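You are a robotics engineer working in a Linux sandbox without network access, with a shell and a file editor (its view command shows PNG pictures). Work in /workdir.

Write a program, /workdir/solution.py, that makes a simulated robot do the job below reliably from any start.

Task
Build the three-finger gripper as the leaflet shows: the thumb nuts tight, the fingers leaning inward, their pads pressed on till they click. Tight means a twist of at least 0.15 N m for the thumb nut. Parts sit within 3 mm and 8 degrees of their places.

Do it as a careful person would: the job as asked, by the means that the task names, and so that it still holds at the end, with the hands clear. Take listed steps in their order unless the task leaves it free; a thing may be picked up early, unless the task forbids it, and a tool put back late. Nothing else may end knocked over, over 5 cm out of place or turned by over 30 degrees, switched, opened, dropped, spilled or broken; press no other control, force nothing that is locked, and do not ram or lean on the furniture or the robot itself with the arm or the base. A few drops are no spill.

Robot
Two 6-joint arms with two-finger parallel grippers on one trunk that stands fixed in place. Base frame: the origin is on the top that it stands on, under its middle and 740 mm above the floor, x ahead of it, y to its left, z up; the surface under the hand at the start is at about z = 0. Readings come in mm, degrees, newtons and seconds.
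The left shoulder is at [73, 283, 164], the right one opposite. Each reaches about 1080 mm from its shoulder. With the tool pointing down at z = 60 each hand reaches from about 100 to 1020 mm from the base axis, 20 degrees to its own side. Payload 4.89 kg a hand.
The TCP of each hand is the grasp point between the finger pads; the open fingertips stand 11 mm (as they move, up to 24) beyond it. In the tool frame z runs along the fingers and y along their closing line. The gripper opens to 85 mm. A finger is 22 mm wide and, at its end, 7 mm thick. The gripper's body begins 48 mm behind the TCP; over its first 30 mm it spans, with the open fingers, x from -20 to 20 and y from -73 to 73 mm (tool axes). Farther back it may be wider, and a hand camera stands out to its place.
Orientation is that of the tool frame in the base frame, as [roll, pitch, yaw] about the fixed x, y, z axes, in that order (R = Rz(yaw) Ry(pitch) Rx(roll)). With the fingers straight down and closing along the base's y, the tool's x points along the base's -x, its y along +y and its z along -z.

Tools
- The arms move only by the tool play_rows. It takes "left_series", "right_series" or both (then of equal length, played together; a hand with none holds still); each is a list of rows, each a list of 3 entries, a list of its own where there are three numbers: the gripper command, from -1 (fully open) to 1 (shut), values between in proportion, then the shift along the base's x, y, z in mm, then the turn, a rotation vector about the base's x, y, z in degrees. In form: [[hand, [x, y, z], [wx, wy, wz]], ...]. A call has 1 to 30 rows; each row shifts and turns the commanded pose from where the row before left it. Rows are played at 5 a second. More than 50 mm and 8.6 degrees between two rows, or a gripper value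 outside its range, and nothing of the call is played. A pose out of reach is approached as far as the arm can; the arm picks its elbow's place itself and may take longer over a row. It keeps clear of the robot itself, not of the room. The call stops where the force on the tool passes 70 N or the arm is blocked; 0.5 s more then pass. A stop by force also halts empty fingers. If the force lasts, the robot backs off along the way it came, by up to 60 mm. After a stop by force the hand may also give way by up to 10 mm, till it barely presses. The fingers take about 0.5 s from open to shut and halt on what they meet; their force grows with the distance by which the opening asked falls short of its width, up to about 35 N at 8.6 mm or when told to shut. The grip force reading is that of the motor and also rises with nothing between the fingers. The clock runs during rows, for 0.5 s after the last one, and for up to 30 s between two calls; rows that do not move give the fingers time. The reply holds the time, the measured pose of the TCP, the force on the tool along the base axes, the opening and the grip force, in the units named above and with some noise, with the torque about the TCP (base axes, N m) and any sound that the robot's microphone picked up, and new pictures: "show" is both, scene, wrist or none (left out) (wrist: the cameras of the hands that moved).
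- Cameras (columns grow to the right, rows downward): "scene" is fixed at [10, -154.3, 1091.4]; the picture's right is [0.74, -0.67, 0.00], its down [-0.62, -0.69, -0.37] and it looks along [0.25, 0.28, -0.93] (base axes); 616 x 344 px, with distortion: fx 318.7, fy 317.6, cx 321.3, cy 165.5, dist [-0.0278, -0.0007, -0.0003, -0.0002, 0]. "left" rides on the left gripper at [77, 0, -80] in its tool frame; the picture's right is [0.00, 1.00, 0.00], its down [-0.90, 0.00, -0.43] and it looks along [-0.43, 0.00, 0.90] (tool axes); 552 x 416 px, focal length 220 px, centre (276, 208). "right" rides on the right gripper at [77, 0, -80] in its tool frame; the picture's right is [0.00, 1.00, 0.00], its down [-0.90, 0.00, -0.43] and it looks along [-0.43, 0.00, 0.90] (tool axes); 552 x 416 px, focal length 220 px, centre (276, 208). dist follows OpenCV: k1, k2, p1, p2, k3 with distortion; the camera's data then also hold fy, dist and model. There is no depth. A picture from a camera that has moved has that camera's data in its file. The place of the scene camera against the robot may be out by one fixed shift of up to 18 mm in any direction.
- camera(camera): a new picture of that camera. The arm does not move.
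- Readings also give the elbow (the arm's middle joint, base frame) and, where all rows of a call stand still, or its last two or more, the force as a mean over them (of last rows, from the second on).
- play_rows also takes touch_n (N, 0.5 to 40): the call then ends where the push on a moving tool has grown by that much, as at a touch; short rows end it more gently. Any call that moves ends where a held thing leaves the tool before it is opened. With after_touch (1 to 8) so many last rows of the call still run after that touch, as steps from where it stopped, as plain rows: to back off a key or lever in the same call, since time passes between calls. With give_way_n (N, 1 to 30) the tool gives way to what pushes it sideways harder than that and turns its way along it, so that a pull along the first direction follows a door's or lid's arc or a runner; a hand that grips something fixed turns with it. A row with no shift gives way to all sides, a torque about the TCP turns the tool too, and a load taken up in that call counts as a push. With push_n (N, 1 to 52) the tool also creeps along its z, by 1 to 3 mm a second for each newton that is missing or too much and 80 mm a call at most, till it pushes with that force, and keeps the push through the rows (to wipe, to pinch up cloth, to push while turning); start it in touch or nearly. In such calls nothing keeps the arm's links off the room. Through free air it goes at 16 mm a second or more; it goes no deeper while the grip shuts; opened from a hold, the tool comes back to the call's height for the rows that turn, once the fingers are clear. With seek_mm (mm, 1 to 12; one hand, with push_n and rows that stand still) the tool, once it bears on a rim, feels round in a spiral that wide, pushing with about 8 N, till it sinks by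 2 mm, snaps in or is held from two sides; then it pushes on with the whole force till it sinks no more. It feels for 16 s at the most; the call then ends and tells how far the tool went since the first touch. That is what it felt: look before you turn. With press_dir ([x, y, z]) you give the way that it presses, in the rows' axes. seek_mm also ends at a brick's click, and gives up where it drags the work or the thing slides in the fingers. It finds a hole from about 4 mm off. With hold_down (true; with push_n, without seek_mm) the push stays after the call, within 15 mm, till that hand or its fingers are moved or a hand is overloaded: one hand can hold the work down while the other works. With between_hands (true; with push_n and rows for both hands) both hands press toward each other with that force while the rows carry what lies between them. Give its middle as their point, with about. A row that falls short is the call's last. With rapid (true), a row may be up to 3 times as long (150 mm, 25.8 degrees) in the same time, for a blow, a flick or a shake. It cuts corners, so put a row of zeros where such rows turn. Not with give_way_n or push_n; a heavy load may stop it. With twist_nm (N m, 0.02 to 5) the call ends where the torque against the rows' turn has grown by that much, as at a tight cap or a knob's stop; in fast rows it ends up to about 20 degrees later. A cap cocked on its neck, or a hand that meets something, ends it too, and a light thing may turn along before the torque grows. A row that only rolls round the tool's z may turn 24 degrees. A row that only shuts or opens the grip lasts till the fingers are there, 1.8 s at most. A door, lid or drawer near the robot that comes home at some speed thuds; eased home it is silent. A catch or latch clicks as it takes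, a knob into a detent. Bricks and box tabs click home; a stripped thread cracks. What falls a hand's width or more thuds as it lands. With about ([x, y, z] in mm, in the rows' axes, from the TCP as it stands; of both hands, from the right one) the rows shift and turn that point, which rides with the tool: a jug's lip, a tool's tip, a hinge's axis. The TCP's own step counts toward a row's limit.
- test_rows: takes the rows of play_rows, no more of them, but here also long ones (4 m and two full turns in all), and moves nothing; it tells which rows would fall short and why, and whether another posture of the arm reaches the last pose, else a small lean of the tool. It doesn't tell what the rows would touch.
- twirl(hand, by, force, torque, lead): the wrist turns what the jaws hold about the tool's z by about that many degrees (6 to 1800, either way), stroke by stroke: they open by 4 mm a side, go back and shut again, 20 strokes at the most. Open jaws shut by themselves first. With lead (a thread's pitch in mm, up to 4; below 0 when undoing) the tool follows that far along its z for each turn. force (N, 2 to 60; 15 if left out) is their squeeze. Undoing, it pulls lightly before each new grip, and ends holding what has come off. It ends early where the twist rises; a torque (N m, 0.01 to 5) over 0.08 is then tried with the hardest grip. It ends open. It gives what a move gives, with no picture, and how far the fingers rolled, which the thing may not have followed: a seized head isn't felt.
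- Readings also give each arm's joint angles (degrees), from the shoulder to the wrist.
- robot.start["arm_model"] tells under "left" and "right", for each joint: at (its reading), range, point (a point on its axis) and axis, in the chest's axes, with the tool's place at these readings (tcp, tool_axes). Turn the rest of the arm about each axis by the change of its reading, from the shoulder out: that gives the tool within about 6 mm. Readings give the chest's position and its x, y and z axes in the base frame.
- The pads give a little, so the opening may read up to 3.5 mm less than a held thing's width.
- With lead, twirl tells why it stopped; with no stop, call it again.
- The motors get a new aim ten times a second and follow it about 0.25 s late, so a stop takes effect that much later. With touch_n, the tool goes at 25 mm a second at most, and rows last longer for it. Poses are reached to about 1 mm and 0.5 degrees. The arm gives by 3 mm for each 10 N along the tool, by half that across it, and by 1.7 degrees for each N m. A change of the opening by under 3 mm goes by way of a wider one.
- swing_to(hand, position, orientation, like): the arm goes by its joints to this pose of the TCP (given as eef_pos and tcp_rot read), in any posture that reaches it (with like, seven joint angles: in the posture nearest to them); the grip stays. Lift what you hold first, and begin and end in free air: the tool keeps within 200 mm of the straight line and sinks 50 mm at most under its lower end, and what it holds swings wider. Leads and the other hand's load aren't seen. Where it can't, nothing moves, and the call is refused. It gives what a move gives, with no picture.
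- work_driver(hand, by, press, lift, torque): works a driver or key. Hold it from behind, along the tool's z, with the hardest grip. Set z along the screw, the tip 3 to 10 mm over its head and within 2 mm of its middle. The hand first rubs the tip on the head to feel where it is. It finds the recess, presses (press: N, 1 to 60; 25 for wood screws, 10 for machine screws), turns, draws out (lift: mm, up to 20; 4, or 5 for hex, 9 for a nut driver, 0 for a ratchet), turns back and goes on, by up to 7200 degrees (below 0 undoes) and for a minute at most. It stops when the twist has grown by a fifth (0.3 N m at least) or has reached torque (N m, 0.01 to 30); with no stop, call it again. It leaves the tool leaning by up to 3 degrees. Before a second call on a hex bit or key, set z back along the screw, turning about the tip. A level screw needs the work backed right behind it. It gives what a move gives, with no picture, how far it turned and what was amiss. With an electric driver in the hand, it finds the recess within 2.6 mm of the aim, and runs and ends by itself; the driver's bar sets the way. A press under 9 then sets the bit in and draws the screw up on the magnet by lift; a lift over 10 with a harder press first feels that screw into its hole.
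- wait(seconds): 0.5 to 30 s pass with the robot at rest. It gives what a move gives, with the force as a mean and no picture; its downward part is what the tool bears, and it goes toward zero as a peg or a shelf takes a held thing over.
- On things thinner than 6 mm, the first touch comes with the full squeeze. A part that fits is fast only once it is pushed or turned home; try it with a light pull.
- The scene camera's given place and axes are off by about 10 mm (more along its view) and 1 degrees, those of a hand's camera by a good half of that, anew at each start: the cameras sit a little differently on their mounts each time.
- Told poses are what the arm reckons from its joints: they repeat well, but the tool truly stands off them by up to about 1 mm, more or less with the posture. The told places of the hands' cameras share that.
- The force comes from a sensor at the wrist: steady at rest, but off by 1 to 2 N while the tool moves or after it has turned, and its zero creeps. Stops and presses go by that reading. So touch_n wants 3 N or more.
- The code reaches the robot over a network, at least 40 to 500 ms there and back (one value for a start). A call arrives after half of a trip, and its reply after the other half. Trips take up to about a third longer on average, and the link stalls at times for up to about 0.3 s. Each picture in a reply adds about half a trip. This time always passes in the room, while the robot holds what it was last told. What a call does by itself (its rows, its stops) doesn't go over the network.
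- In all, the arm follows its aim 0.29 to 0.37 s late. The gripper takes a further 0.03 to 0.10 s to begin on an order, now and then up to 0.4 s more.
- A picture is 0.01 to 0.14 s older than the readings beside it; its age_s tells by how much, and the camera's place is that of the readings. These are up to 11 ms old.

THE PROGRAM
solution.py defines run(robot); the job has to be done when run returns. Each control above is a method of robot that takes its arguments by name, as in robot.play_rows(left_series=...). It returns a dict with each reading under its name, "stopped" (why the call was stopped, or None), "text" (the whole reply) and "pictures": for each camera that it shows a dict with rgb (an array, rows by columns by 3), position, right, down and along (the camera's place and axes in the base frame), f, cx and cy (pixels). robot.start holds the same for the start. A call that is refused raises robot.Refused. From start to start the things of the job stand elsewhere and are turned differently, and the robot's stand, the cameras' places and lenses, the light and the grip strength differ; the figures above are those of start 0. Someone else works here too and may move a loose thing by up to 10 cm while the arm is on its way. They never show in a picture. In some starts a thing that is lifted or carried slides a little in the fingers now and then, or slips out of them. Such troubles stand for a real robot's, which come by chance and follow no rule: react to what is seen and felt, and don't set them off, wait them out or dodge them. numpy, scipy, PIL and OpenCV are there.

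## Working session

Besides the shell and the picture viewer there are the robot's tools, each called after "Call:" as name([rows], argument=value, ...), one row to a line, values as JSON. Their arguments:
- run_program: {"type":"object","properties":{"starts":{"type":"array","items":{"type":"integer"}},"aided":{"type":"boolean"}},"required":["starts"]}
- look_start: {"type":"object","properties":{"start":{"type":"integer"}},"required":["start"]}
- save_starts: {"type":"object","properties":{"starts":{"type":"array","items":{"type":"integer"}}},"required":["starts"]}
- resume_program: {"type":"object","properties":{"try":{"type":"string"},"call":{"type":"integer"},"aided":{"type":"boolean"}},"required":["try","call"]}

Start 0 reads:
time: 0.0
left_eef_pos: [611.9, 337.6, 361.2]
left_tcp_rot: [180.0, 0.1, 179.9]
left_force: [0.0, 0.0, 0.0]
left_wrist_torque: [0.0, 0.0, 0.0]
left_grip_width: 85.3
left_grip_force: 0.0
left_joint angles: [-5.4, 6.7, 0.0, 80.8, 87.6, 90.0, -5.5]
left_elbow: [110.1, 418.0, 586.1]
right_eef_pos: [552.1, -99.0, 268.0]
right_tcp_rot: [179.9, 0.0, 180.0]
right_force: [0.0, 0.0, 0.0]
right_wrist_torque: [0.0, 0.0, 0.0]
right_grip_width: 85.3
right_grip_force: 0.2
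right_joint angles: [19.9, 11.7, 0.0, 88.6, 100.4, 89.9, 19.9]
right_elbow: [139.0, -384.0, 580.1]
chest position: [-0.0, -0.1, 164.0]
chest axes: [[1.0, -0.0002, 0.0], [0.0002, 1.0, 0.0], [0.0, 0.0, 1.0]]
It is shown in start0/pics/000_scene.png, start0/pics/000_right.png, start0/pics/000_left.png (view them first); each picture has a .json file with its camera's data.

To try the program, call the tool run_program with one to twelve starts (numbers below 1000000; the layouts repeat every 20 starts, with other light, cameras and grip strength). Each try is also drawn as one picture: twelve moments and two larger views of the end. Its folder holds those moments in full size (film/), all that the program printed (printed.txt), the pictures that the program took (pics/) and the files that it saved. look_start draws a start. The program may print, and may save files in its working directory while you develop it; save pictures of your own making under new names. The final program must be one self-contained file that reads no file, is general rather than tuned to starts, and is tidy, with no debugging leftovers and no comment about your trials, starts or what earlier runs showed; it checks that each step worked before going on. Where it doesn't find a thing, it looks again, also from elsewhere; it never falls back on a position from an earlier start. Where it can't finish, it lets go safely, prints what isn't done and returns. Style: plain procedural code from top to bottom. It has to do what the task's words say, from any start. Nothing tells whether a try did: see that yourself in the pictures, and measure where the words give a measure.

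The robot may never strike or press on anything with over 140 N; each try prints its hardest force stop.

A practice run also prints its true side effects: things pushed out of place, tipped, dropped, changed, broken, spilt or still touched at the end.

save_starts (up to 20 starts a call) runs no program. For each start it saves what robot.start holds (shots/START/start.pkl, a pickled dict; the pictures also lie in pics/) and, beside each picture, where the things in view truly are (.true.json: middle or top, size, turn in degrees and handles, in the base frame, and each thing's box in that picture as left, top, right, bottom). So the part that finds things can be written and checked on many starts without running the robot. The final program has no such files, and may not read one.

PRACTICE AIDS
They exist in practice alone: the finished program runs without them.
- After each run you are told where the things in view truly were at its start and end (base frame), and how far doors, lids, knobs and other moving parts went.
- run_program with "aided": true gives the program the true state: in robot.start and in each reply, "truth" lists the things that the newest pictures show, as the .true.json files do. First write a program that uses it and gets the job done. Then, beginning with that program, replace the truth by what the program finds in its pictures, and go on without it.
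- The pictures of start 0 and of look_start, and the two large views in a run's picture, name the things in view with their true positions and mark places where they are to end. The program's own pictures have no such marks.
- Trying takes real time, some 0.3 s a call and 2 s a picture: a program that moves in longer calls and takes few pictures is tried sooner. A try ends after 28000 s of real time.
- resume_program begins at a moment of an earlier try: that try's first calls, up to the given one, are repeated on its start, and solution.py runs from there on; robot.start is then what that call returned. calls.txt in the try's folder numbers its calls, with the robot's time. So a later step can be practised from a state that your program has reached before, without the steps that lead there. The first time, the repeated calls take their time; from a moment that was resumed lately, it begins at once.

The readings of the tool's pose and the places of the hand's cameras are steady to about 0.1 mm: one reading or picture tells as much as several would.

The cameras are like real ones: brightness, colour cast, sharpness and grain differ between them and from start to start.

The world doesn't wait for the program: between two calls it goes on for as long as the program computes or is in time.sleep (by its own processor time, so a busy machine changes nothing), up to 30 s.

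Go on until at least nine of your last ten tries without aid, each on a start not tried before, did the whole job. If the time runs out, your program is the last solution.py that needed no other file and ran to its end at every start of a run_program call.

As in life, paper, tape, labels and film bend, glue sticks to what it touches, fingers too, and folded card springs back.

```bash
cd /workdir; ls -laR . | head -50; cat start0/pics/*.json; nproc; free -g; python3 -c "import cv2,scipy,numpy;print(cv2.__version__,scipy.__version__,numpy.__version__)"
```

```text
.:
total 16
drwxr-xr-x  4 agent agent 4096 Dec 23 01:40 .
drwxr-xr-x 22 root  root  4096 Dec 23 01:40 ..
drwxr-xr-x  2 agent agent 4096 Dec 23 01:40 pics
drwxr-xr-x  3 agent agent 4096 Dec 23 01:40 start0

./pics:
total 8
drwxr-xr-x 2 agent agent 4096 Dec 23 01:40 .
drwxr-xr-x 4 agent agent 4096 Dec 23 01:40 ..

./start0:
total 12
drwxr-xr-x 3 agent agent 4096 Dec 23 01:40 .
drwxr-xr-x 4 agent agent 4096 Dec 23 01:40 ..
drwxr-xr-x 2 agent agent 4096 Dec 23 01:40 pics

./start0/pics:
total 920
drwxr-xr-x 2 agent agent   4096 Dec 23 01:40 .
drwxr-xr-x 3 agent agent   4096 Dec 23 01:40 ..
-rw-r--r-- 1 agent agent    192 Jan  1  1970 000_left.json
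-rw-r--r-- 1 agent agent 305254 Jan  1  1970 000_left.png
-rw-r--r-- 1 agent agent    192 Jan  1  1970 000_right.json
-rw-r--r-- 1 agent agent 286035 Jan  1  1970 000_right.png
-rw-r--r-- 1 agent agent    274 Jan  1  1970 000_scene.json
-rw-r--r-- 1 agent agent 323635 Jan  1  1970 000_scene.png
{"position": [534.6, 337.5, 441.6], "right": [0.0016, 1.0, 0.0009], "down": [0.9014, -0.0018, 0.4328], "along": [0.4328, 0.0002, -0.9014], "f": 220.0, "cx": 276.0, "cy": 208.0, "age_s": 0.029}{"position": [475.4, -99.8, 347.8], "right": [0.0004, 1.0, 0.0011], "down": [0.9022, -0.0008, 0.4313], "along": [0.4313, 0.0009, -0.9022], "f": 220.0, "cx": 276.0, "cy": 208.0, "age_s": 0.031}{"position": [10.0, -154.3, 1091.4], "right": [0.7427, -0.6697, 0.0], "down": [-0.621, -0.6887, -0.3744], "along": [0.2507, 0.278, -0.9273], "f": 318.7, "cx": 321.3, "cy": 165.5, "fy": 317.6, "dist": [-0.0278, -0.0007, -0.0003, -0.0002, 0], "model": "radial", "age_s": 0.03}2
               total        used        free      shared  buff/cache   available
Mem:               3           0           3           0           0           3
Swap:              0           0           0
4.12.0 1.16.1 2.3.5
```

View /workdir/start0/pics/000_scene.png

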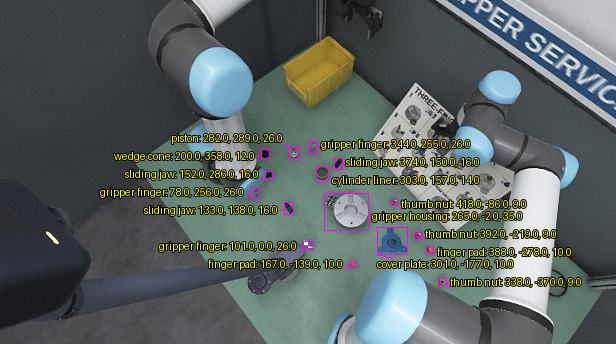

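View /workdir/start0/pics/000_right.png

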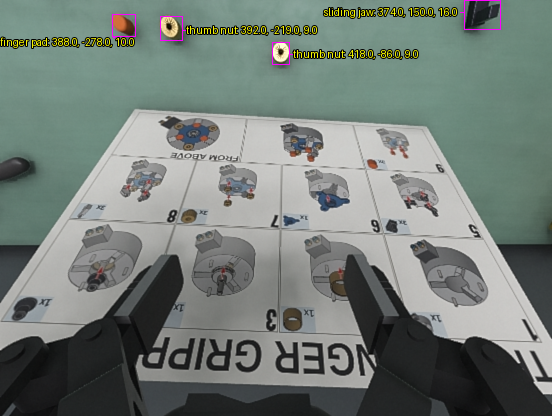

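View /workdir/start0/pics/000_left.png

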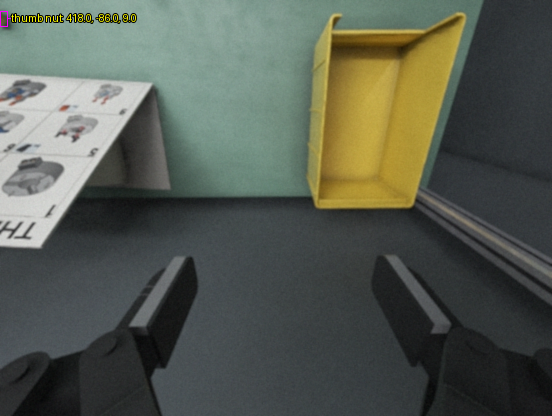

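Call:
save_starts(starts=[0,1,2,3,4,5,6,7,8,9,10,11,12,13,14,15,16,17,18,19])

```text
shots/0: start.pkl, pics/000_scene.true.json, pics/000_right.true.json, pics/000_left.true.json
shots/1: start.pkl, pics/000_scene.true.json, pics/000_right.true.json, pics/000_left.true.json
shots/2: start.pkl, pics/000_scene.true.json, pics/000_right.true.json, pics/000_left.true.json
shots/3: start.pkl, pics/000_scene.true.json, pics/000_right.true.json, pics/000_left.true.json
shots/4: start.pkl, pics/000_scene.true.json, pics/000_right.true.json, pics/000_left.true.json
shots/5: start.pkl, pics/000_scene.true.json, pics/000_right.true.json, pics/000_left.true.json
shots/6: start.pkl, pics/000_scene.true.json, pics/000_right.true.json, pics/000_left.true.json
shots/7: start.pkl, pics/000_scene.true.json, pics/000_right.true.json, pics/000_left.true.json
shots/8: start.pkl, pics/000_scene.true.json, pics/000_right.true.json, pics/000_left.true.json
shots/9: start.pkl, pics/000_scene.true.json, pics/000_right.true.json, pics/000_left.true.json
shots/10: start.pkl, pics/000_scene.true.json, pics/000_right.true.json, pics/000_left.true.json
shots/11: start.pkl, pics/000_scene.true.json, pics/000_right.true.json, pics/000_left.true.json
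shots/12: start.pkl, pics/000_scene.true.json, pics/000_right.true.json, pics/000_left.true.json
shots/13: start.pkl, pics/000_scene.true.json, pics/000_right.true.json, pics/000_left.true.json
shots/14: start.pkl, pics/000_scene.true.json, pics/000_right.true.json, pics/000_left.true.json
shots/15: start.pkl, pics/000_scene.true.json, pics/000_right.true.json, pics/000_left.true.json
shots/16: start.pkl, pics/000_scene.true.json, pics/000_right.true.json, pics/000_left.true.json
shots/17: start.pkl, pics/000_scene.true.json, pics/000_right.true.json, pics/000_left.true.json
shots/18: start.pkl, pics/000_scene.true.json, pics/000_right.true.json, pics/000_left.true.json
shots/19: start.pkl, pics/000_scene.true.json, pics/000_right.true.json, pics/000_left.true.json
```

Call:
look_start(start=1)

```text
time: 0.0
left_eef_pos: [609.7, 252.2, 263.7]
left_tcp_rot: [180.0, 0.0, 180.0]
left_force: [0.0, 0.0, 0.0]
left_wrist_torque: [0.0, 0.0, 0.0]
left_grip_width: 85.3
left_grip_force: 0.1
left_joint angles: [3.5, 10.1, 0.0, 91.2, 101.2, 90.0, 3.5]
left_elbow: [133.9, 407.9, 581.9]
right_eef_pos: [577.2, -291.7, 326.9]
right_tcp_rot: [-180.0, 0.0, -180.0]
right_force: [0.0, 0.0, 0.0]
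right_wrist_torque: [0.0, 0.0, 0.0]
right_grip_width: 85.3
right_grip_force: 0.2
right_joint angles: [-0.6, 3.3, 0.0, 89.6, 92.8, 90.0, -0.6]
right_elbow: [83.8, -412.9, 588.0]
chest position: [-0.0, -0.1, 163.9]
chest axes: [[1.0, -0.0002, 0.0], [0.0002, 1.0, 0.0], [0.0, 0.0, 1.0]]
pictures: runs/002_start1/pics/000_scene.png, runs/002_start1/pics/000_right.png, runs/002_start1/pics/000_left.png
```

```bash
cd /workdir; cat shots/0/pics/000_scene.true.json; echo; cat shots/0/pics/000_right.true.json; echo; python3 -c "
import pickle
d=pickle.load(open('shots/0/start.pkl','rb'))
for k,v in d.items():
    if k=='pictures':
        for c,p in v.items(): print(c,{a:(b if a!='rgb' else b.shape) for a,b in p.items()})
    else: print(k,repr(v))
"
```

```text
{"time_s": 0.0, "things": [{"name": "gripper housing", "centre": [265.0, -2.0, 35.0], "size": [144.0, 116.0, 69.0], "yaw": 138.0, "tilt": 0, "foot_top_z": [0.0, 69.0], "box": [324, 193, 368, 230]}, {"name": "cylinder liner", "centre": [303.0, 157.0, 14.0], "size": [44.0, 44.0, 28.0], "yaw": -131.0, "tilt": 0, "foot_top_z": [0.0, 28.0], "box": [316, 166, 328, 180]}, {"name": "piston", "centre": [282.0, 289.0, 26.0], "size": [37.0, 37.0, 52.0], "yaw": -153.0, "tilt": 0, "foot_top_z": [0.0, 53.0], "box": [289, 146, 299, 158]}, {"name": "wedge cone", "centre": [200.0, 358.0, 12.0], "size": [32.0, 32.0, 24.0], "yaw": 100.0, "tilt": 0, "foot_top_z": [0.0, 24.0], "box": [261, 149, 269, 158]}, {"name": "cover plate", "centre": [301.0, -177.0, 10.0], "size": [96.0, 88.0, 19.0], "yaw": 80.0, "tilt": 0, "foot_top_z": [0.0, 19.0], "box": [377, 227, 407, 254]}, {"name": "sliding jaw", "centre": [133.0, 138.0, 16.0], "size": [16.0, 34.0, 32.0], "yaw": 176.0, "tilt": 0, "foot_top_z": [0.0, 32.0], "box": [284, 202, 293, 214]}, {"name":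 "gripper finger", "centre": [344.0, 255.0, 26.0], "size": [18.0, 31.0, 52.0], "yaw": -86.0, "tilt": 0, "foot_top_z": [0.0, 52.0], "box": [308, 141, 317, 153]}, {"name": "sliding jaw", "centre": [152.0, 286.0, 16.0], "size": [16.0, 34.0, 32.0], "yaw": 62.0, "tilt": 0, "foot_top_z": [0.0, 32.0], "box": [265, 171, 272, 179]}, {"name": "gripper finger", "centre": [101.0, 0.0, 26.0], "size": [18.0, 31.0, 52.0], "yaw": 41.0, "tilt": 0, "foot_top_z": [0.0, 52.0], "box": [303, 241, 313, 249]}, {"name": "sliding jaw", "centre": [374.0, 150.0, 16.0], "size": [16.0, 34.0, 32.0], "yaw": 98.0, "tilt": 0, "foot_top_z": [0.0, 32.0], "box": [334, 158, 342, 169]}, {"name": "gripper finger", "centre": [78.0, 256.0, 26.0], "size": [18.0, 31.0, 52.0], "yaw": -122.0, "tilt": 0, "foot_top_z": [0.0, 52.0], "box": [250, 188, 258, 198]}, {"name": "thumb nut", "centre": [418.0, -86.0, 9.0], "size": [21.0, 21.0, 18.0], "yaw": 128.0, "tilt": 0, "foot_top_z": [0.0, 18.0], "box": [391, 199, 397, 205]}, {"name": "finger pad", "centre": [167.0, -139.0, 10.0], "size": [17.0, 17.0, 19.0], "yaw": -147.0, "tilt": 0, "foot_top_z": [0.0, 19.0], "box": [349, 261, 355, 267]}, {"name": "thumb nut", "centre": [338.0, -370.0, 9.0], "size": [21.0, 21.0, 18.0], "yaw": -53.0, "tilt": 0, "foot_top_z": [0.0, 18.0], "box": [438, 278, 446, 285]}, {"name": "finger pad", "centre": [388.0, -278.0, 10.0], "size": [17.0, 17.0, 19.0], "yaw": 141.0, "tilt": 0, "foot_top_z": [0.0, 19.0], "box": [426, 246, 433, 253]}, {"name": "thumb nut", "centre": [392.0, -219.0, 9.0], "size": [21.0, 21.0, 18.0], "yaw": -122.0, "tilt": 0, "foot_top_z": [0.0, 18.0], "box": [414, 232, 421, 239]}]}
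{"time_s": 0.0, "things": [{"name": "gripper housing", "centre": [265.0, -2.0, 35.0], "size": [144.0, 116.0, 69.0], "yaw": 138.0, "tilt": 0, "foot_top_z": [0.0, 69.0]}, {"name": "cylinder liner", "centre": [303.0, 157.0, 14.0], "size": [44.0, 44.0, 28.0], "yaw": -131.0, "tilt": 0, "foot_top_z": [0.0, 28.0]}, {"name": "piston", "centre": [282.0, 289.0, 26.0], "size": [37.0, 37.0, 52.0], "yaw": -153.0, "tilt": 0, "foot_top_z": [0.0, 53.0]}, {"name": "wedge cone", "centre": [200.0, 358.0, 12.0], "size": [32.0, 32.0, 24.0], "yaw": 100.0, "tilt": 0, "foot_top_z": [0.0, 24.0]}, {"name": "cover plate", "centre": [301.0, -177.0, 10.0], "size": [96.0, 88.0, 19.0], "yaw": 80.0, "tilt": 0, "foot_top_z": [0.0, 19.0]}, {"name": "sliding jaw", "centre": [133.0, 138.0, 16.0], "size": [16.0, 34.0, 32.0], "yaw": 176.0, "tilt": 0, "foot_top_z": [0.0, 32.0]}, {"name": "gripper finger", "centre": [344.0, 255.0, 26.0], "size": [18.0, 31.0, 52.0], "yaw": -86.0, "tilt": 0, "foot_top_z": [0.0, 52.0]}, {"name": "sliding jaw", "centre": [152.0, 286.0, 16.0], "size": [16.0, 34.0, 32.0], "yaw": 62.0, "tilt": 0, "foot_top_z": [0.0, 32.0]}, {"name": "gripper finger", "centre": [101.0, 0.0, 26.0], "size": [18.0, 31.0, 52.0], "yaw": 41.0, "tilt": 0, "foot_top_z": [0.0, 52.0]}, {"name": "sliding jaw", "centre": [374.0, 150.0, 16.0], "size": [16.0, 34.0, 32.0], "yaw": 98.0, "tilt": 0, "foot_top_z": [0.0, 32.0], "box": [464, 0, 500, 29]}, {"name": "gripper finger", "centre": [78.0, 256.0, 26.0], "size": [18.0, 31.0, 52.0], "yaw": -122.0, "tilt": 0, "foot_top_z": [0.0, 52.0]}, {"name": "thumb nut", "centre": [418.0, -86.0, 9.0], "size": [21.0, 21.0, 18.0], "yaw": 128.0, "tilt": 0, "foot_top_z": [0.0, 18.0], "box": [272, 42, 289, 64]}, {"name": "finger pad", "centre": [167.0, -139.0, 10.0], "size": [17.0, 17.0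, 19.0], "yaw": -147.0, "tilt": 0, "foot_top_z": [0.0, 19.0]}, {"name": "thumb nut", "centre": [338.0, -370.0, 9.0], "size": [21.0, 21.0, 18.0], "yaw": -53.0, "tilt": 0, "foot_top_z": [0.0, 18.0]}, {"name": "finger pad", "centre": [388.0, -278.0, 10.0], "size": [17.0, 17.0, 19.0], "yaw": 141.0, "tilt": 0, "foot_top_z": [0.0, 19.0], "box": [112, 14, 135, 36]}, {"name": "thumb nut", "centre": [392.0, -219.0, 9.0], "size": [21.0, 21.0, 18.0], "yaw": -122.0, "tilt": 0, "foot_top_z": [0.0, 18.0], "box": [160, 16, 182, 40]}]}
stopped None
text 'time: 0.0\nleft_eef_pos: [611.9, 337.6, 361.2]\nleft_tcp_rot: [180.0, 0.1, 179.9]\nleft_force: [0.0, 0.0, 0.0]\nleft_wrist_torque: [0.0, 0.0, 0.0]\nleft_grip_width: 85.3\nleft_grip_force: 0.0\nleft_joint angles: [-5.4, 6.7, 0.0, 80.8, 87.6, 90.0, -5.5]\nleft_elbow: [110.1, 418.0, 586.1]\nright_eef_pos: [552.1, -99.0, 268.0]\nright_tcp_rot: [179.9, 0.0, 180.0]\nright_force: [0.0, 0.0, 0.0]\nright_wrist_torque: [0.0, 0.0, 0.0]\nright_grip_width: 85.3\nright_grip_force: 0.2\nright_joint angles: [19.9, 11.7, 0.0, 88.6, 100.4, 89.9, 19.9]\nright_elbow: [139.0, -384.0, 580.1]\nchest position: [-0.0, -0.1, 164.0]\nchest axes: [[1.0, -0.0002, 0.0], [0.0002, 1.0, 0.0], [0.0, 0.0, 1.0]]'
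time 0.0
left_eef_pos [611.9, 337.6, 361.2]
left_tcp_rot [180.0, 0.1, 179.9]
left_force [0.0, 0.0, 0.0]
left_wrist_torque [0.0, 0.0, 0.0]
left_grip_width 85.3
left_grip_force 0.0
left_joint angles [-5.4, 6.7, 0.0, 80.8, 87.6, 90.0, -5.5]
left_elbow [110.1, 418.0, 586.1]
right_eef_pos [552.1, -99.0, 268.0]
right_tcp_rot [179.9, 0.0, 180.0]
right_force [0.0, 0.0, 0.0]
right_wrist_torque [0.0, 0.0, 0.0]
right_grip_width 85.3
right_grip_force 0.2
right_joint angles [19.9, 11.7, 0.0, 88.6, 100.4, 89.9, 19.9]
right_elbow [139.0, -384.0, 580.1]
chest position [-0.0, -0.1, 164.0]
chest axes [[1.0, -0.0002, 0.0], [0.0002, 1.0, 0.0], [0.0, 0.0, 1.0]]
scene {'position': array([  10. , -154.3, 1091.4]), 'right': array([ 0.7427, -0.6697,  0.    ]), 'down': array([-0.621 , -0.6887, -0.3744]), 'along': array([ 0.2507,  0.278 , -0.9273]), 'f': 318.7, 'cx': 321.3, 'cy': 165.5, 'fy': 317.6, 'dist': array([-0.0278, -0.0007, -0.0003, -0.0002,  0.    ]), 'model': 'radial', 'age_s': 0.03, 'rgb': (344, 616, 3)}
right {'position': array([475.4, -99.8, 347.8]), 'right': array([4.0e-04, 1.0e+00, 1.1e-03]), 'down': array([ 9.022e-01, -8.000e-04,  4.313e-01]), 'along': array([ 4.313e-01,  9.000e-04, -9.022e-01]), 'f': 220.0, 'cx': 276.0, 'cy': 208.0, 'age_s': 0.031, 'rgb': (416, 552, 3)}
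left {'position': array([534.6, 337.5, 441.6]), 'right': array([1.6e-03, 1.0e+00, 9.0e-04]), 'down': array([ 0.9014, -0.0018,  0.4328]), 'along': array([ 4.328e-01,  2.000e-04, -9.014e-01]), 'f': 220.0, 'cx': 276.0, 'cy': 208.0, 'age_s': 0.029, 'rgb': (416, 552, 3)}
arm_model {'left': {'at': [-5.4, 6.69, 0.0, 80.82, 87.63, 90.03, -5.5], 'range': [[-170.0, 170.0], [-95.0, 112.0], [0.0, 0.0], [2.0, 164.0], [-66.0, 273.0], [-170.0, 170.0], [-175.0, 175.0]], 'point': [[60.0, 420.0, 0.0], [73.0, 282.6, 0.0], [73.0, 282.6, 0.0], [109.9, 417.7, 422.1], [499.8, 454.5, 439.2], [511.8, 328.1, 439.2], [611.5, 337.6, 339.4]], 'axis': [[0.0, 0.0, -1.0], [-0.0941, 0.9956, 0.0], [0.0, 0.0, 0.0], [-0.0941, 0.9956, 0.0], [0.0941, -0.9956, 0.0], [0.9956, 0.0941, 0.0021], [-0.002, -0.0007, 1.0]], 'slides': [False, False, False, False, False, False, False], 'tcp': [611.8, 337.7, 197.3], 'tool_axes': [[-1.0, 0.0018, -0.002], [0.0018, 1.0, 0.0007], [0.002, 0.0007, -1.0]]}, 'right': {'at': [19.92, 11.7, 0.0, 88.63, 100.37, 89.95, 19.95], 'range': [[-170.0, 170.0], [-95.0, 112.0], [0.0, 0.0], [2.0, 164.0], [-66.0, 273.0], [-170.0, 170.0], [-175.0, 175.0]], 'point': [[60.0, -420.0, 0.0], [13.0, -290.3, 0.0], [13.0, -290.3, 0.0], [138.7, -384.1, 416.2], [501.2, -252.7, 345.9], [458.0, -133.3, 345.9], [552.0, -99.1, 246.0]], 'axis': [[0.0, 0.0, 1.0], [-0.3407, 0.9402, 0.0], [0.0, 0.0, 0.0], [-0.3407, 0.9402, 0.0], [0.3407, -0.9402, 0.0], [-0.9402, -0.3407, -0.0007], [0.0003, 0.0011, -1.0]], 'slides': [False, False, False, False, False, False, False], 'tcp': [552.1, -99.0, 103.9], 'tool_axes': [[-1.0, 0.0005, -0.0003], [0.0005, 1.0, 0.0011], [0.0003, 0.0011, -1.0]]}}
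```

View /workdir/runs/002_start1/pics/000_scene.png

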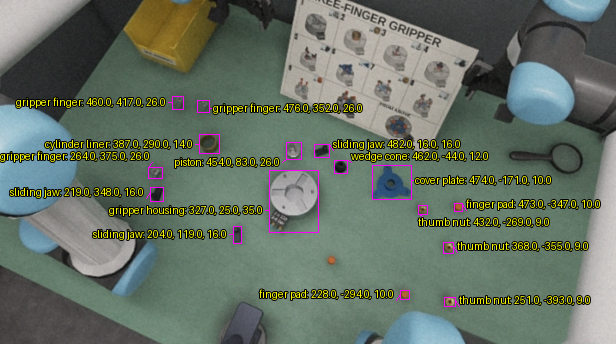

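```bash
cd /workdir; mkdir -p tmp; python3 -c "
import cv2,numpy as np
for k in range(0,20,6):
    ims=[cv2.imread(f'shots/{i}/pics/000_scene.png') for i in range(k,min(20,k+6))]
    print([im.shape for im in ims])
    ims=[cv2.resize(im,None,fx=1.5,fy=1.5,interpolation=cv2.INTER_CUBIC) for im in ims]
    while len(ims)%2: ims.append(ims[0]*0)
    cv2.imwrite(f'tmp/sc{k}.png',np.vstack([np.hstack(ims[j:j+2]) for j in range(0,len(ims),2)]))
"
python3 -c "
import json,pickle
for i in range(20):
    t=json.load(open(f'shots/{i}/pics/000_scene.true.json'))['things']
    d=pickle.load(open(f'shots/{i}/start.pkl','rb'))
    print('START',i,len(t),d['pictures']['scene']['position'],d['pictures']['scene']['f'],d['pictures']['left']['f'],d['pictures']['right']['f'],d['left_eef_pos'],d['right_eef_pos'],d['chest position'],d['arm_model']['left']['point'][0])
    print('   ',[(x['name'].split()[-1],*[int(v) for v in x['centre'][:2]],int(x['yaw']),x['tilt']) for x in t])
    print('   ',set((x['name'].split()[-1],*x['size']) for x in t))
"
```

```text
[(344, 616, 3), (344, 616, 3), (344, 616, 3), (344, 616, 3), (344, 616, 3), (344, 616, 3)]
[(344, 616, 3), (344, 616, 3), (344, 616, 3), (344, 616, 3), (344, 616, 3), (344, 616, 3)]
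[(344, 616, 3), (344, 616, 3), (344, 616, 3), (344, 616, 3), (344, 616, 3), (344, 616, 3)]
[(344, 616, 3), (344, 616, 3)]
START 0 16 [  10.  -154.3 1091.4] 318.7 220.0 220.0 [611.9, 337.6, 361.2] [552.1, -99.0, 268.0] [-0.0, -0.1, 164.0] [60.0, 420.0, 0.0]
    [('housing', 265, -2, 138, 0), ('liner', 303, 157, -131, 0), ('piston', 282, 289, -153, 0), ('cone', 200, 358, 100, 0), ('plate', 301, -177, 80, 0), ('jaw', 133, 138, 176, 0), ('finger', 344, 255, -86, 0), ('jaw', 152, 286, 62, 0), ('finger', 101, 0, 41, 0), ('jaw', 374, 150, 98, 0), ('finger', 78, 256, -122, 0), ('nut', 418, -86, 128, 0), ('pad', 167, -139, -147, 0), ('nut', 338, -370, -53, 0), ('pad', 388, -278, 141, 0), ('nut', 392, -219, -122, 0)]
    {('piston', 37.0, 37.0, 52.0), ('pad', 17.0, 17.0, 19.0), ('plate', 96.0, 88.0, 19.0), ('nut', 21.0, 21.0, 18.0), ('jaw', 16.0, 34.0, 32.0), ('liner', 44.0, 44.0, 28.0), ('finger', 18.0, 31.0, 52.0), ('cone', 32.0, 32.0, 24.0), ('housing', 144.0, 116.0, 69.0)}
START 1 16 [ 100.5 -130.7 1044.9] 436.1 220.0 220.0 [609.7, 252.2, 263.7] [577.2, -291.7, 326.9] [-0.0, -0.1, 163.9] [60.0, 420.0, 0.0]
    [('housing', 327, 25, -158, 0), ('liner', 387, 290, -129, 0), ('piston', 454, 83, 89, 0), ('cone', 462, -44, 51, 0), ('plate', 474, -171, -62, 0), ('jaw', 204, 119, 116, 0), ('finger', 460, 417, -164, 0), ('jaw', 219, 348, -77, 0), ('finger', 264, 375, 173, 0), ('jaw', 482, 16, 43, 0), ('finger', 476, 352, 166, 0), ('nut', 368, -355, -179, 0), ('pad', 228, -294, 97, 0), ('nut', 251, -393, -41, 0), ('pad', 473, -347, -42, 0), ('nut', 432, -269, -141, 0)]
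    {('piston', 37.0, 37.0, 52.0), ('pad', 17.0, 17.0, 19.0), ('plate', 96.0, 88.0, 19.0), ('nut', 21.0, 21.0, 18.0), ('jaw', 16.0, 34.0, 32.0), ('liner', 44.0, 44.0, 28.0), ('finger', 18.0, 31.0, 52.0), ('cone', 32.0, 32.0, 24.0), ('housing', 144.0, 116.0, 69.0)}
START 2 16 [  56.7 -256.  1047.5] 425.3 220.0 220.0 [549.3, 112.0, 273.8] [456.3, -416.2, 312.5] [0.1, -0.1, 164.0] [60.0, 420.0, 0.0]
    [('housing', 155, -193, 39, 0), ('liner', 207, 120, 47, 0), ('piston', 552, 294, -117, 0), ('cone', 300, 110, -84, 0), ('plate', 421, -219, -89, 0), ('jaw', 268, -13, -121, 0), ('finger', 194, 280, 3, 0), ('jaw', 437, 130, 108, 0), ('finger', 441, 17, 6, 0), ('jaw', 365, 141, 60, 0), ('finger', 599, 118, 161, 0), ('nut', 412, -335, -135, 0), ('pad', 339, -224, 15, 0), ('nut', 232, -419, -119, 0), ('pad', 463, -345, 151, 0), ('nut', 317, -351, 31, 0)]
    {('piston', 37.0, 37.0, 52.0), ('pad', 17.0, 17.0, 19.0), ('plate', 96.0, 88.0, 19.0), ('nut', 21.0, 21.0, 18.0), ('jaw', 16.0, 34.0, 32.0), ('liner', 44.0, 44.0, 28.0), ('finger', 18.0, 31.0, 52.0), ('cone', 32.0, 32.0, 24.0), ('housing', 144.0, 116.0, 69.0)}
START 3 16 [  79.2  182.  1014. ] 442.3 220.0 220.0 [588.7, 171.6, 304.2] [595.7, -247.9, 310.4] [0.1, 0.0, 163.8] [60.0, 420.0, 0.0]
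    [('housing', 376, -71, 87, 0), ('liner', 254, 37, -135, 0), ('piston', 175, -89, -80, 0), ('cone', 301, 339, 21, 0), ('plate', 493, -267, -156, 0), ('jaw', 511, -75, -133, 0), ('finger', 425, 67, 89, 0), ('jaw', 466, 190, 2, 0), ('finger', 362, 39, -103, 0), ('jaw', 332, 287, 72, 0), ('finger', 458, 112, 175, 0), ('nut', 440, -435, 3, 0), ('pad', 371, -376, -46, 0), ('nut', 213, -312, 98, 0), ('pad', 99, -172, 178, 0), ('nut', 376, -279, 30, 0)]
    {('piston', 37.0, 37.0, 52.0), ('pad', 17.0, 17.0, 19.0), ('plate', 96.0, 88.0, 19.0), ('nut', 21.0, 21.0, 18.0), ('jaw', 16.0, 34.0, 32.0), ('liner', 44.0, 44.0, 28.0), ('finger', 18.0, 31.0, 52.0), ('cone', 32.0, 32.0, 24.0), ('housing', 144.0, 116.0, 69.0)}
START 4 16 [ 116.9 -837.3  449.6] 460.4 220.0 220.0 [677.9, 319.5, 257.4] [494.8, -264.7, 358.9] [0.1, -0.0, 163.8] [60.0, 420.0, 0.0]
    [('housing', 341, -107, -97, 0), ('liner', 209, 52, -142, 0), ('piston', 442, 308, -97, 0), ('cone', 405, 135, -10, 0), ('plate', 188, -75, -82, 0), ('jaw', 503, 327, -27, 0), ('finger', 189, 240, 2, 0), ('jaw', 260, 429, -54, 0), ('finger', 497, 57, -39, 0), ('jaw', 557, 200, 24, 0), ('finger', 125, 52, -92, 0), ('nut', 481, 105, -175, 0), ('pad', 149, -286, -105, 0), ('nut', 222, -307, 99, 0), ('pad', 484, -139, 74, 0), ('nut', 513, -233, 162, 0)]
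    {('piston', 37.0, 37.0, 52.0), ('pad', 17.0, 17.0, 19.0), ('plate', 96.0, 88.0, 19.0), ('nut', 21.0, 21.0, 18.0), ('jaw', 16.0, 34.0, 32.0), ('liner', 44.0, 44.0, 28.0), ('finger', 18.0, 31.0, 52.0), ('cone', 32.0, 32.0, 24.0), ('housing', 144.0, 116.0, 69.0)}
START 5 16 [ -13.5  -50.2 1109.2] 280.1 220.0 220.0 [562.8, 449.6, 342.1] [549.3, -114.1, 345.7] [0.1, -0.1, 164.0] [60.0, 420.0, 0.0]
    [('housing', 286, 44, -91, 0), ('liner', 367, -92, 151, 0), ('piston', 386, -1, 136, 0), ('cone', 362, 365, 60, 0), ('plate', 398, -340, 133, 0), ('jaw', 136, 14, 46, 0), ('finger', 189, 231, -126, 0), ('jaw', 203, 155, -8, 0), ('finger', 265, 459, -7, 0), ('jaw', 208, 354, 46, 0), ('finger', 279, 166, 147, 0), ('nut', 169, -135, -42, 0), ('nut', 232, -77, -154, 0), ('pad', 455, -111, 120, 0), ('nut', 300, -146, 138, 0), ('pad', 445, -4, 120, 0)]
    {('piston', 37.0, 37.0, 52.0), ('pad', 17.0, 17.0, 19.0), ('plate', 96.0, 88.0, 19.0), ('nut', 21.0, 21.0, 18.0), ('jaw', 16.0, 34.0, 32.0), ('liner', 44.0, 44.0, 28.0), ('finger', 18.0, 31.0, 52.0), ('cone', 32.0, 32.0, 24.0), ('housing', 144.0, 116.0, 69.0)}
START 6 16 [ -86.2 -762.9  695.5] 453.1 220.0 220.0 [616.6, 203.5, 322.0] [654.8, -389.8, 272.9] [0.0, 0.0, 164.0] [60.0, 420.0, 0.0]
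    [('housing', 483, -59, 86, 0), ('piston', 530, 133, -159, 0), ('plate', 459, -331, -74, 0), ('jaw', 434, 48, -65, 0), ('finger', 370, 0, 40, 0), ('jaw', 438, 152, -1, 0), ('finger', 568, 222, 102, 0), ('finger', 448, 223, -63, 0), ('nut', 415, -524, -29, 0), ('pad', 284, -124, -74, 0), ('nut', 230, -228, 152, 0), ('pad', 356, -290, 142, 0), ('nut', 373, -76, 149, 0), ('pad', 336, -437, -51, 0), ('leaflet', 684, -108, -92, 0), ('bin', 668, 420, -90, 0)]
    {('piston', 37.0, 37.0, 52.0), ('pad', 17.0, 17.0, 19.0), ('bin', 150.0, 235.0, 125.0), ('plate', 96.0, 88.0, 19.0), ('nut', 21.0, 21.0, 18.0), ('jaw', 16.0, 34.0, 32.0), ('leaflet', 420.0, 193.0, 265.0), ('finger', 18.0, 31.0, 52.0), ('housing', 144.0, 116.0, 69.0)}
START 7 16 [ 101.9  -67.6 1039. ] 420.5 220.0 220.0 [551.7, 103.3, 323.4] [644.6, -363.9, 271.7] [-0.1, 0.1, 164.1] [60.0, 420.0, 0.0]
    [('housing', 327, -39, -175, 0), ('liner', 304, 72, 54, 0), ('piston', 211, -195, -73, 0), ('cone', 467, -85, -89, 0), ('plate', 390, -207, -98, 0), ('jaw', 275, 361, 47, 0), ('finger', 75, 161, -13, 0), ('jaw', 382, 110, 55, 0), ('finger', 166, -117, 139, 0), ('jaw', 426, 224, -51, 0), ('finger', 358, 182, -30, 0), ('nut', 118, -160, 124, 0), ('pad', 307, -172, 170, 0), ('nut', 386, -377, 121, 0), ('pad', 314, -131, -157, 0), ('nut', 422, -459, 168, 0)]
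    {('piston', 37.0, 37.0, 52.0), ('pad', 17.0, 17.0, 19.0), ('plate', 96.0, 88.0, 19.0), ('nut', 21.0, 21.0, 18.0), ('jaw', 16.0, 34.0, 32.0), ('liner', 44.0, 44.0, 28.0), ('finger', 18.0, 31.0, 52.0), ('cone', 32.0, 32.0, 24.0), ('housing', 144.0, 116.0, 69.0)}
START 8 16 [ -20.2 -842.5  653. ] 468.6 220.0 220.0 [579.6, 319.3, 258.2] [535.7, -165.1, 280.7] [0.1, -0.1, 164.0] [60.0, 420.0, 0.0]
    [('housing', 397, -52, -154, 0), ('liner', 192, 167, -151, 0), ('piston', 206, 34, 11, 0), ('cone', 186, -106, 175, 0), ('plate', 495, -431, 162, 0), ('finger', 318, 237, 99, 0), ('jaw', 337, 125, -113, 0), ('finger', 403, 169, 4, 0), ('jaw', 517, 360, -40, 0), ('finger', 263, 170, -81, 0), ('nut', 282, -219, 84, 0), ('pad', 528, -57, -160, 0), ('nut', 373, -191, 149, 0), ('pad', 557, -200, 172, 0), ('pad', 608, -212, -2, 0), ('bin', 668, 520, -90, 0)]
    {('piston', 37.0, 37.0, 52.0), ('pad', 17.0, 17.0, 19.0), ('bin', 150.0, 235.0, 125.0), ('plate', 96.0, 88.0, 19.0), ('nut', 21.0, 21.0, 18.0), ('jaw', 16.0, 34.0, 32.0), ('liner', 44.0, 44.0, 28.0), ('finger', 18.0, 31.0, 52.0), ('cone', 32.0, 32.0, 24.0), ('housing', 144.0, 116.0, 69.0)}
START 9 16 [  46.5 -171.9 1033.5] 385.8 220.0 220.0 [605.4, 250.1, 309.2] [536.5, -165.0, 270.1] [-0.2, -0.2, 164.0] [60.0, 420.0, 0.0]
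    [('housing', 357, -27, -118, 0), ('liner', 31, 254, 54, 0), ('piston', 254, 328, -76, 0), ('cone', 185, 105, -48, 0), ('plate', 146, -15, 3, 0), ('jaw', 402, 142, -121, 0), ('finger', 372, 371, 113, 0), ('jaw', 90, 106, 120, 0), ('finger', 333, 132, 11, 0), ('jaw', 230, 157, -91, 0), ('finger', 520, 120, 100, 0), ('nut', 245, -35, -79, 0), ('pad', 227, -222, -117, 0), ('nut', 403, -149, 161, 0), ('pad', 431, -218, -162, 0), ('nut', 568, -261, 175, 0)]
    {('piston', 37.0, 37.0, 52.0), ('pad', 17.0, 17.0, 19.0), ('plate', 96.0, 88.0, 19.0), ('nut', 21.0, 21.0, 18.0), ('jaw', 16.0, 34.0, 32.0), ('liner', 44.0, 44.0, 28.0), ('finger', 18.0, 31.0, 52.0), ('cone', 32.0, 32.0, 24.0), ('housing', 144.0, 116.0, 69.0)}
START 10 16 [ -13.   222.4 1388.4] 467.5 220.0 220.0 [506.6, 240.0, 295.6] [657.2, -304.5, 301.2] [0.3, 0.0, 164.0] [60.0, 420.0, 0.0]
    [('housing', 240, 43, -59, 0), ('liner', 413, 304, 100, 0), ('piston', 458, 431, 123, 0), ('cone', 375, 27, 51, 0), ('plate', 298, -404, -129, 0), ('jaw', 377, 87, 145, 0), ('finger', 529, 375, 40, 0), ('jaw', 353, 302, 37, 0), ('finger', 439, 221, -78, 0), ('jaw', 500, 24, -4, 0), ('finger', 387, 140, 171, 0), ('nut', 488, 127, 105, 0), ('pad', 248, -95, -4, 0), ('nut', 216, -247, -104, 0), ('pad', 391, -57, 8, 0), ('nut', 587, -273, -108, 0)]
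    {('piston', 37.0, 37.0, 52.0), ('pad', 17.0, 17.0, 19.0), ('plate', 96.0, 88.0, 19.0), ('nut', 21.0, 21.0, 18.0), ('jaw', 16.0, 34.0, 32.0), ('liner', 44.0, 44.0, 28.0), ('finger', 18.0, 31.0, 52.0), ('cone', 32.0, 32.0, 24.0), ('housing', 144.0, 116.0, 69.0)}
START 11 16 [  34.9 -634.2  671.8] 468.6 220.0 220.0 [538.5, 535.3, 307.2] [473.6, -28.2, 355.9] [0.1, -0.2, 164.2] [60.0, 420.0, 0.0]
    [('housing', 257, 26, 111, 0), ('liner', 242, 367, 131, 0), ('piston', 435, 195, 49, 0), ('plate', 473, -41, -150, 0), ('jaw', 328, 209, -157, 0), ('finger', 355, 269, 16, 0), ('jaw', 293, 485, -128, 0), ('finger', 320, 351, 123, 0), ('jaw', 512, 309, -144, 0), ('finger', 177, 217, 14, 0), ('nut', 514, 172, 84, 0), ('pad', 423, -130, 154, 0), ('nut', 267, -240, -157, 0), ('pad', 329, -221, 88, 0), ('nut', 366, -56, -91, 0), ('pad', 370, -13, 156, 0)]
    {('piston', 37.0, 37.0, 52.0), ('pad', 17.0, 17.0, 19.0), ('plate', 96.0, 88.0, 19.0), ('nut', 21.0, 21.0, 18.0), ('jaw', 16.0, 34.0, 32.0), ('liner', 44.0, 44.0, 28.0), ('finger', 18.0, 31.0, 52.0), ('housing', 144.0, 116.0, 69.0)}
START 12 16 [ 127.8   94.9 1084.2] 341.4 220.0 220.0 [688.4, 349.3, 263.9] [544.6, -134.7, 348.8] [0.0, 0.2, 163.9] [60.0, 420.0, 0.0]
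    [('housing', 232, 48, -13, 0), ('liner', 260, 273, -64, 0), ('piston', 373, -241, 37, 0), ('cone', 593, 317, 88, 0), ('plate', 137, -284, 162, 0), ('jaw', 363, 58, -112, 0), ('finger', 258, 185, 23, 0), ('jaw', 526, 88, 143, 0), ('finger', 491, 2, -53, 0), ('jaw', 397, 189, 43, 0), ('finger', 377, 311, 65, 0), ('nut', 414, -76, 69, 0), ('pad', 413, -128, -65, 0), ('nut', 148, -75, -15, 0), ('pad', 481, -142, -69, 0), ('nut', 529, -319, 120, 0)]
    {('piston', 37.0, 37.0, 52.0), ('pad', 17.0, 17.0, 19.0), ('plate', 96.0, 88.0, 19.0), ('nut', 21.0, 21.0, 18.0), ('jaw', 16.0, 34.0, 32.0), ('liner', 44.0, 44.0, 28.0), ('finger', 18.0, 31.0, 52.0), ('cone', 32.0, 32.0, 24.0), ('housing', 144.0, 116.0, 69.0)}
START 13 16 [-114.1 -113.  1129.8] 422.2 220.0 220.0 [547.7, 121.8, 343.5] [620.3, -503.4, 294.0] [-0.0, 0.1, 164.0] [60.0, 420.0, 0.0]
    [('liner', 248, 299, 151, 0), ('piston', 471, 88, -149, 0), ('cone', 179, 12, -170, 0), ('plate', 409, -260, -11, 0), ('jaw', 384, 174, 107, 0), ('finger', 318, 363, -10, 0), ('jaw', 306, -2, 111, 0), ('finger', 190, 89, 135, 0), ('jaw', 360, 96, -176, 0), ('finger', 401, 445, 28, 0), ('nut', 474, -407, 25, 0), ('pad', 397, 13, 180, 0), ('nut', 410, 96, -127, 0), ('pad', 460, -124, -123, 0), ('nut', 110, -169, 81, 0), ('pad', 317, -311, -107, 0)]
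    {('piston', 37.0, 37.0, 52.0), ('pad', 17.0, 17.0, 19.0), ('plate', 96.0, 88.0, 19.0), ('nut', 21.0, 21.0, 18.0), ('jaw', 16.0, 34.0, 32.0), ('liner', 44.0, 44.0, 28.0), ('finger', 18.0, 31.0, 52.0), ('cone', 32.0, 32.0, 24.0)}
START 14 16 [ 94.8 588.9 596.6] 439.9 220.0 220.0 [559.7, -39.4, 322.8] [477.5, -514.6, 352.9] [-0.0, -0.1, 164.1] [60.0, 420.0, 0.0]
    [('housing', 359, -176, -89, 0), ('liner', 312, -36, -161, 0), ('piston', 263, 225, -4, 0), ('cone', 245, -118, -78, 0), ('plate', 453, -374, 36, 0), ('jaw', 141, -55, -20, 0), ('finger', 417, 145, -46, 0), ('jaw', 383, -43, 130, 0), ('finger', 399, 214, -160, 0), ('jaw', 473, -95, 40, 0), ('finger', 584, 77, 103, 0), ('nut', 193, -233, 124, 0), ('pad', 318, -295, -136, 0), ('nut', 299, -347, 62, 0), ('pad', 241, -519, 33, 0), ('nut', 206, -276, 161, 0)]
    {('piston', 37.0, 37.0, 52.0), ('pad', 17.0, 17.0, 19.0), ('plate', 96.0, 88.0, 19.0), ('nut', 21.0, 21.0, 18.0), ('jaw', 16.0, 34.0, 32.0), ('liner', 44.0, 44.0, 28.0), ('finger', 18.0, 31.0, 52.0), ('cone', 32.0, 32.0, 24.0), ('housing', 144.0, 116.0, 69.0)}
START 15 16 [ 84.9 728.4 662.7] 468.6 220.0 220.0 [540.8, 262.8, 264.4] [549.7, -112.7, 266.4] [-0.1, -0.1, 164.1] [60.0, 420.0, 0.0]
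    [('housing', 303, -85, 19, 0), ('liner', 255, 186, 101, 0), ('piston', 314, 37, 167, 0), ('cone', 514, 366, 10, 0), ('plate', 386, -256, -174, 0), ('jaw', 397, 102, -133, 0), ('finger', 404, 268, 121, 0), ('jaw', 372, 32, 104, 0), ('finger', 146, 219, 152, 0), ('jaw', 454, 146, -111, 0), ('finger', 174, 102, 173, 0), ('nut', 246, -304, 146, 0), ('pad', 247, -215, 77, 0), ('nut', 478, -68, -151, 0), ('pad', 514, 47, 47, 0), ('nut', 453, 15, 116, 0)]
    {('piston', 37.0, 37.0, 52.0), ('pad', 17.0, 17.0, 19.0), ('plate', 96.0, 88.0, 19.0), ('nut', 21.0, 21.0, 18.0), ('jaw', 16.0, 34.0, 32.0), ('liner', 44.0, 44.0, 28.0), ('finger', 18.0, 31.0, 52.0), ('cone', 32.0, 32.0, 24.0), ('housing', 144.0, 116.0, 69.0)}
START 16 16 [  56.   173.4 1070.2] 381.4 220.0 220.0 [483.8, 413.9, 277.7] [552.3, -95.4, 302.9] [-0.1, -0.1, 163.9] [60.0, 420.0, 0.0]
    [('housing', 175, 51, -174, 0), ('liner', 444, 63, 76, 0), ('piston', 131, 200, 101, 0), ('cone', 392, -6, 26, 0), ('plate', 161, -149, 167, 0), ('jaw', 347, 118, -52, 0), ('jaw', 265, 216, -140, 0), ('finger', 324, 258, -123, 0), ('jaw', 325, 394, 65, 0), ('finger', 441, 380, -43, 0), ('nut', 373, -212, 173, 0), ('pad', 485, -180, 117, 0), ('nut', 336, -439, -95, 0), ('pad', 176, -232, -132, 0), ('nut', 391, -77, -81, 0), ('pad', 312, -85, 61, 0)]
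    {('piston', 37.0, 37.0, 52.0), ('pad', 17.0, 17.0, 19.0), ('plate', 96.0, 88.0, 19.0), ('nut', 21.0, 21.0, 18.0), ('jaw', 16.0, 34.0, 32.0), ('liner', 44.0, 44.0, 28.0), ('finger', 18.0, 31.0, 52.0), ('cone', 32.0, 32.0, 24.0), ('housing', 144.0, 116.0, 69.0)}
START 17 16 [195.1 141.1 984.9] 369.3 220.0 220.0 [499.9, 254.6, 296.3] [531.0, -181.0, 290.0] [-0.0, -0.1, 164.0] [60.0, 420.0, 0.0]
    [('housing', 440, -49, 156, 0), ('liner', 424, 315, -44, 0), ('piston', 218, -6, -5, 0), ('cone', 368, 132, 150, 0), ('plate', 225, -248, 168, 0), ('jaw', 295, -30, -80, 0), ('finger', 369, 213, -39, 0), ('jaw', 417, 96, 173, 0), ('finger', 255, 120, -37, 0), ('jaw', 229, 55, 123, 0), ('finger', 300, 196, 5, 0), ('nut', 453, -262, 119, 0), ('pad', 377, -317, 20, 0), ('nut', 391, -225, 157, 0), ('pad', 282, -121, 46, 0), ('nut', 164, 42, -79, 0)]
    {('piston', 37.0, 37.0, 52.0), ('pad', 17.0, 17.0, 19.0), ('plate', 96.0, 88.0, 19.0), ('nut', 21.0, 21.0, 18.0), ('jaw', 16.0, 34.0, 32.0), ('liner', 44.0, 44.0, 28.0), ('finger', 18.0, 31.0, 52.0), ('cone', 32.0, 32.0, 24.0), ('housing', 144.0, 116.0, 69.0)}
START 18 16 [-44.9 709.  644. ] 468.6 220.0 220.0 [521.8, 205.9, 348.8] [684.0, -418.2, 273.6] [-0.1, -0.0, 163.9] [60.0, 420.0, 0.0]
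    [('liner', 252, 1, 171, 0), ('piston', 426, -14, -27, 0), ('cone', 211, 150, 87, 0), ('plate', 439, -387, 69, 0), ('jaw', 346, 82, 135, 0), ('finger', 447, 146, 26, 0), ('jaw', 362, 268, 83, 0), ('finger', 423, 255, 30, 0), ('jaw', 501, 124, 109, 0), ('finger', 244, 203, -58, 0), ('nut', 480, -272, 17, 0), ('pad', 337, -165, -17, 0), ('nut', 288, -123, 156, 0), ('pad', 377, -91, -172, 0), ('glass', 638, -570, -70, 0), ('leaflet', 637, -69, -91, 0)]
    {('piston', 37.0, 37.0, 52.0), ('pad', 17.0, 17.0, 19.0), ('plate', 96.0, 88.0, 19.0), ('nut', 21.0, 21.0, 18.0), ('jaw', 16.0, 34.0, 32.0), ('glass', 190.0, 83.0, 18.0), ('liner', 44.0, 44.0, 28.0), ('leaflet', 420.0, 193.0, 265.0), ('finger', 18.0, 31.0, 52.0), ('cone', 32.0, 32.0, 24.0)}
START 19 16 [ 177.9 -771.4  743.2] 417.4 220.0 220.0 [535.9, 165.2, 257.0] [499.6, -255.3, 364.4] [0.0, -0.1, 164.0] [60.0, 420.0, 0.0]
    [('housing', 219, -54, 44, 0), ('liner', 187, 84, 12, 0), ('piston', 542, 343, -160, 0), ('cone', 354, -9, 108, 0), ('plate', 617, -307, -104, 0), ('jaw', 480, 358, -105, 0), ('finger', 462, 272, 124, 0), ('jaw', 443, 17, -60, 0), ('finger', 289, 172, -50, 0), ('jaw', 213, 224, 127, 0), ('finger', 257, 286, -57, 0), ('nut', 468, -42, 3, 0), ('pad', 281, -311, -47, 0), ('nut', 460, -341, -129, 0), ('pad', 261, -437, -179, 0), ('nut', 249, -178, -99, 0)]
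    {('piston', 37.0, 37.0, 52.0), ('pad', 17.0, 17.0, 19.0), ('plate', 96.0, 88.0, 19.0), ('nut', 21.0, 21.0, 18.0), ('jaw', 16.0, 34.0, 32.0), ('liner', 44.0, 44.0, 28.0), ('finger', 18.0, 31.0, 52.0), ('cone', 32.0, 32.0, 24.0), ('housing', 144.0, 116.0, 69.0)}
```

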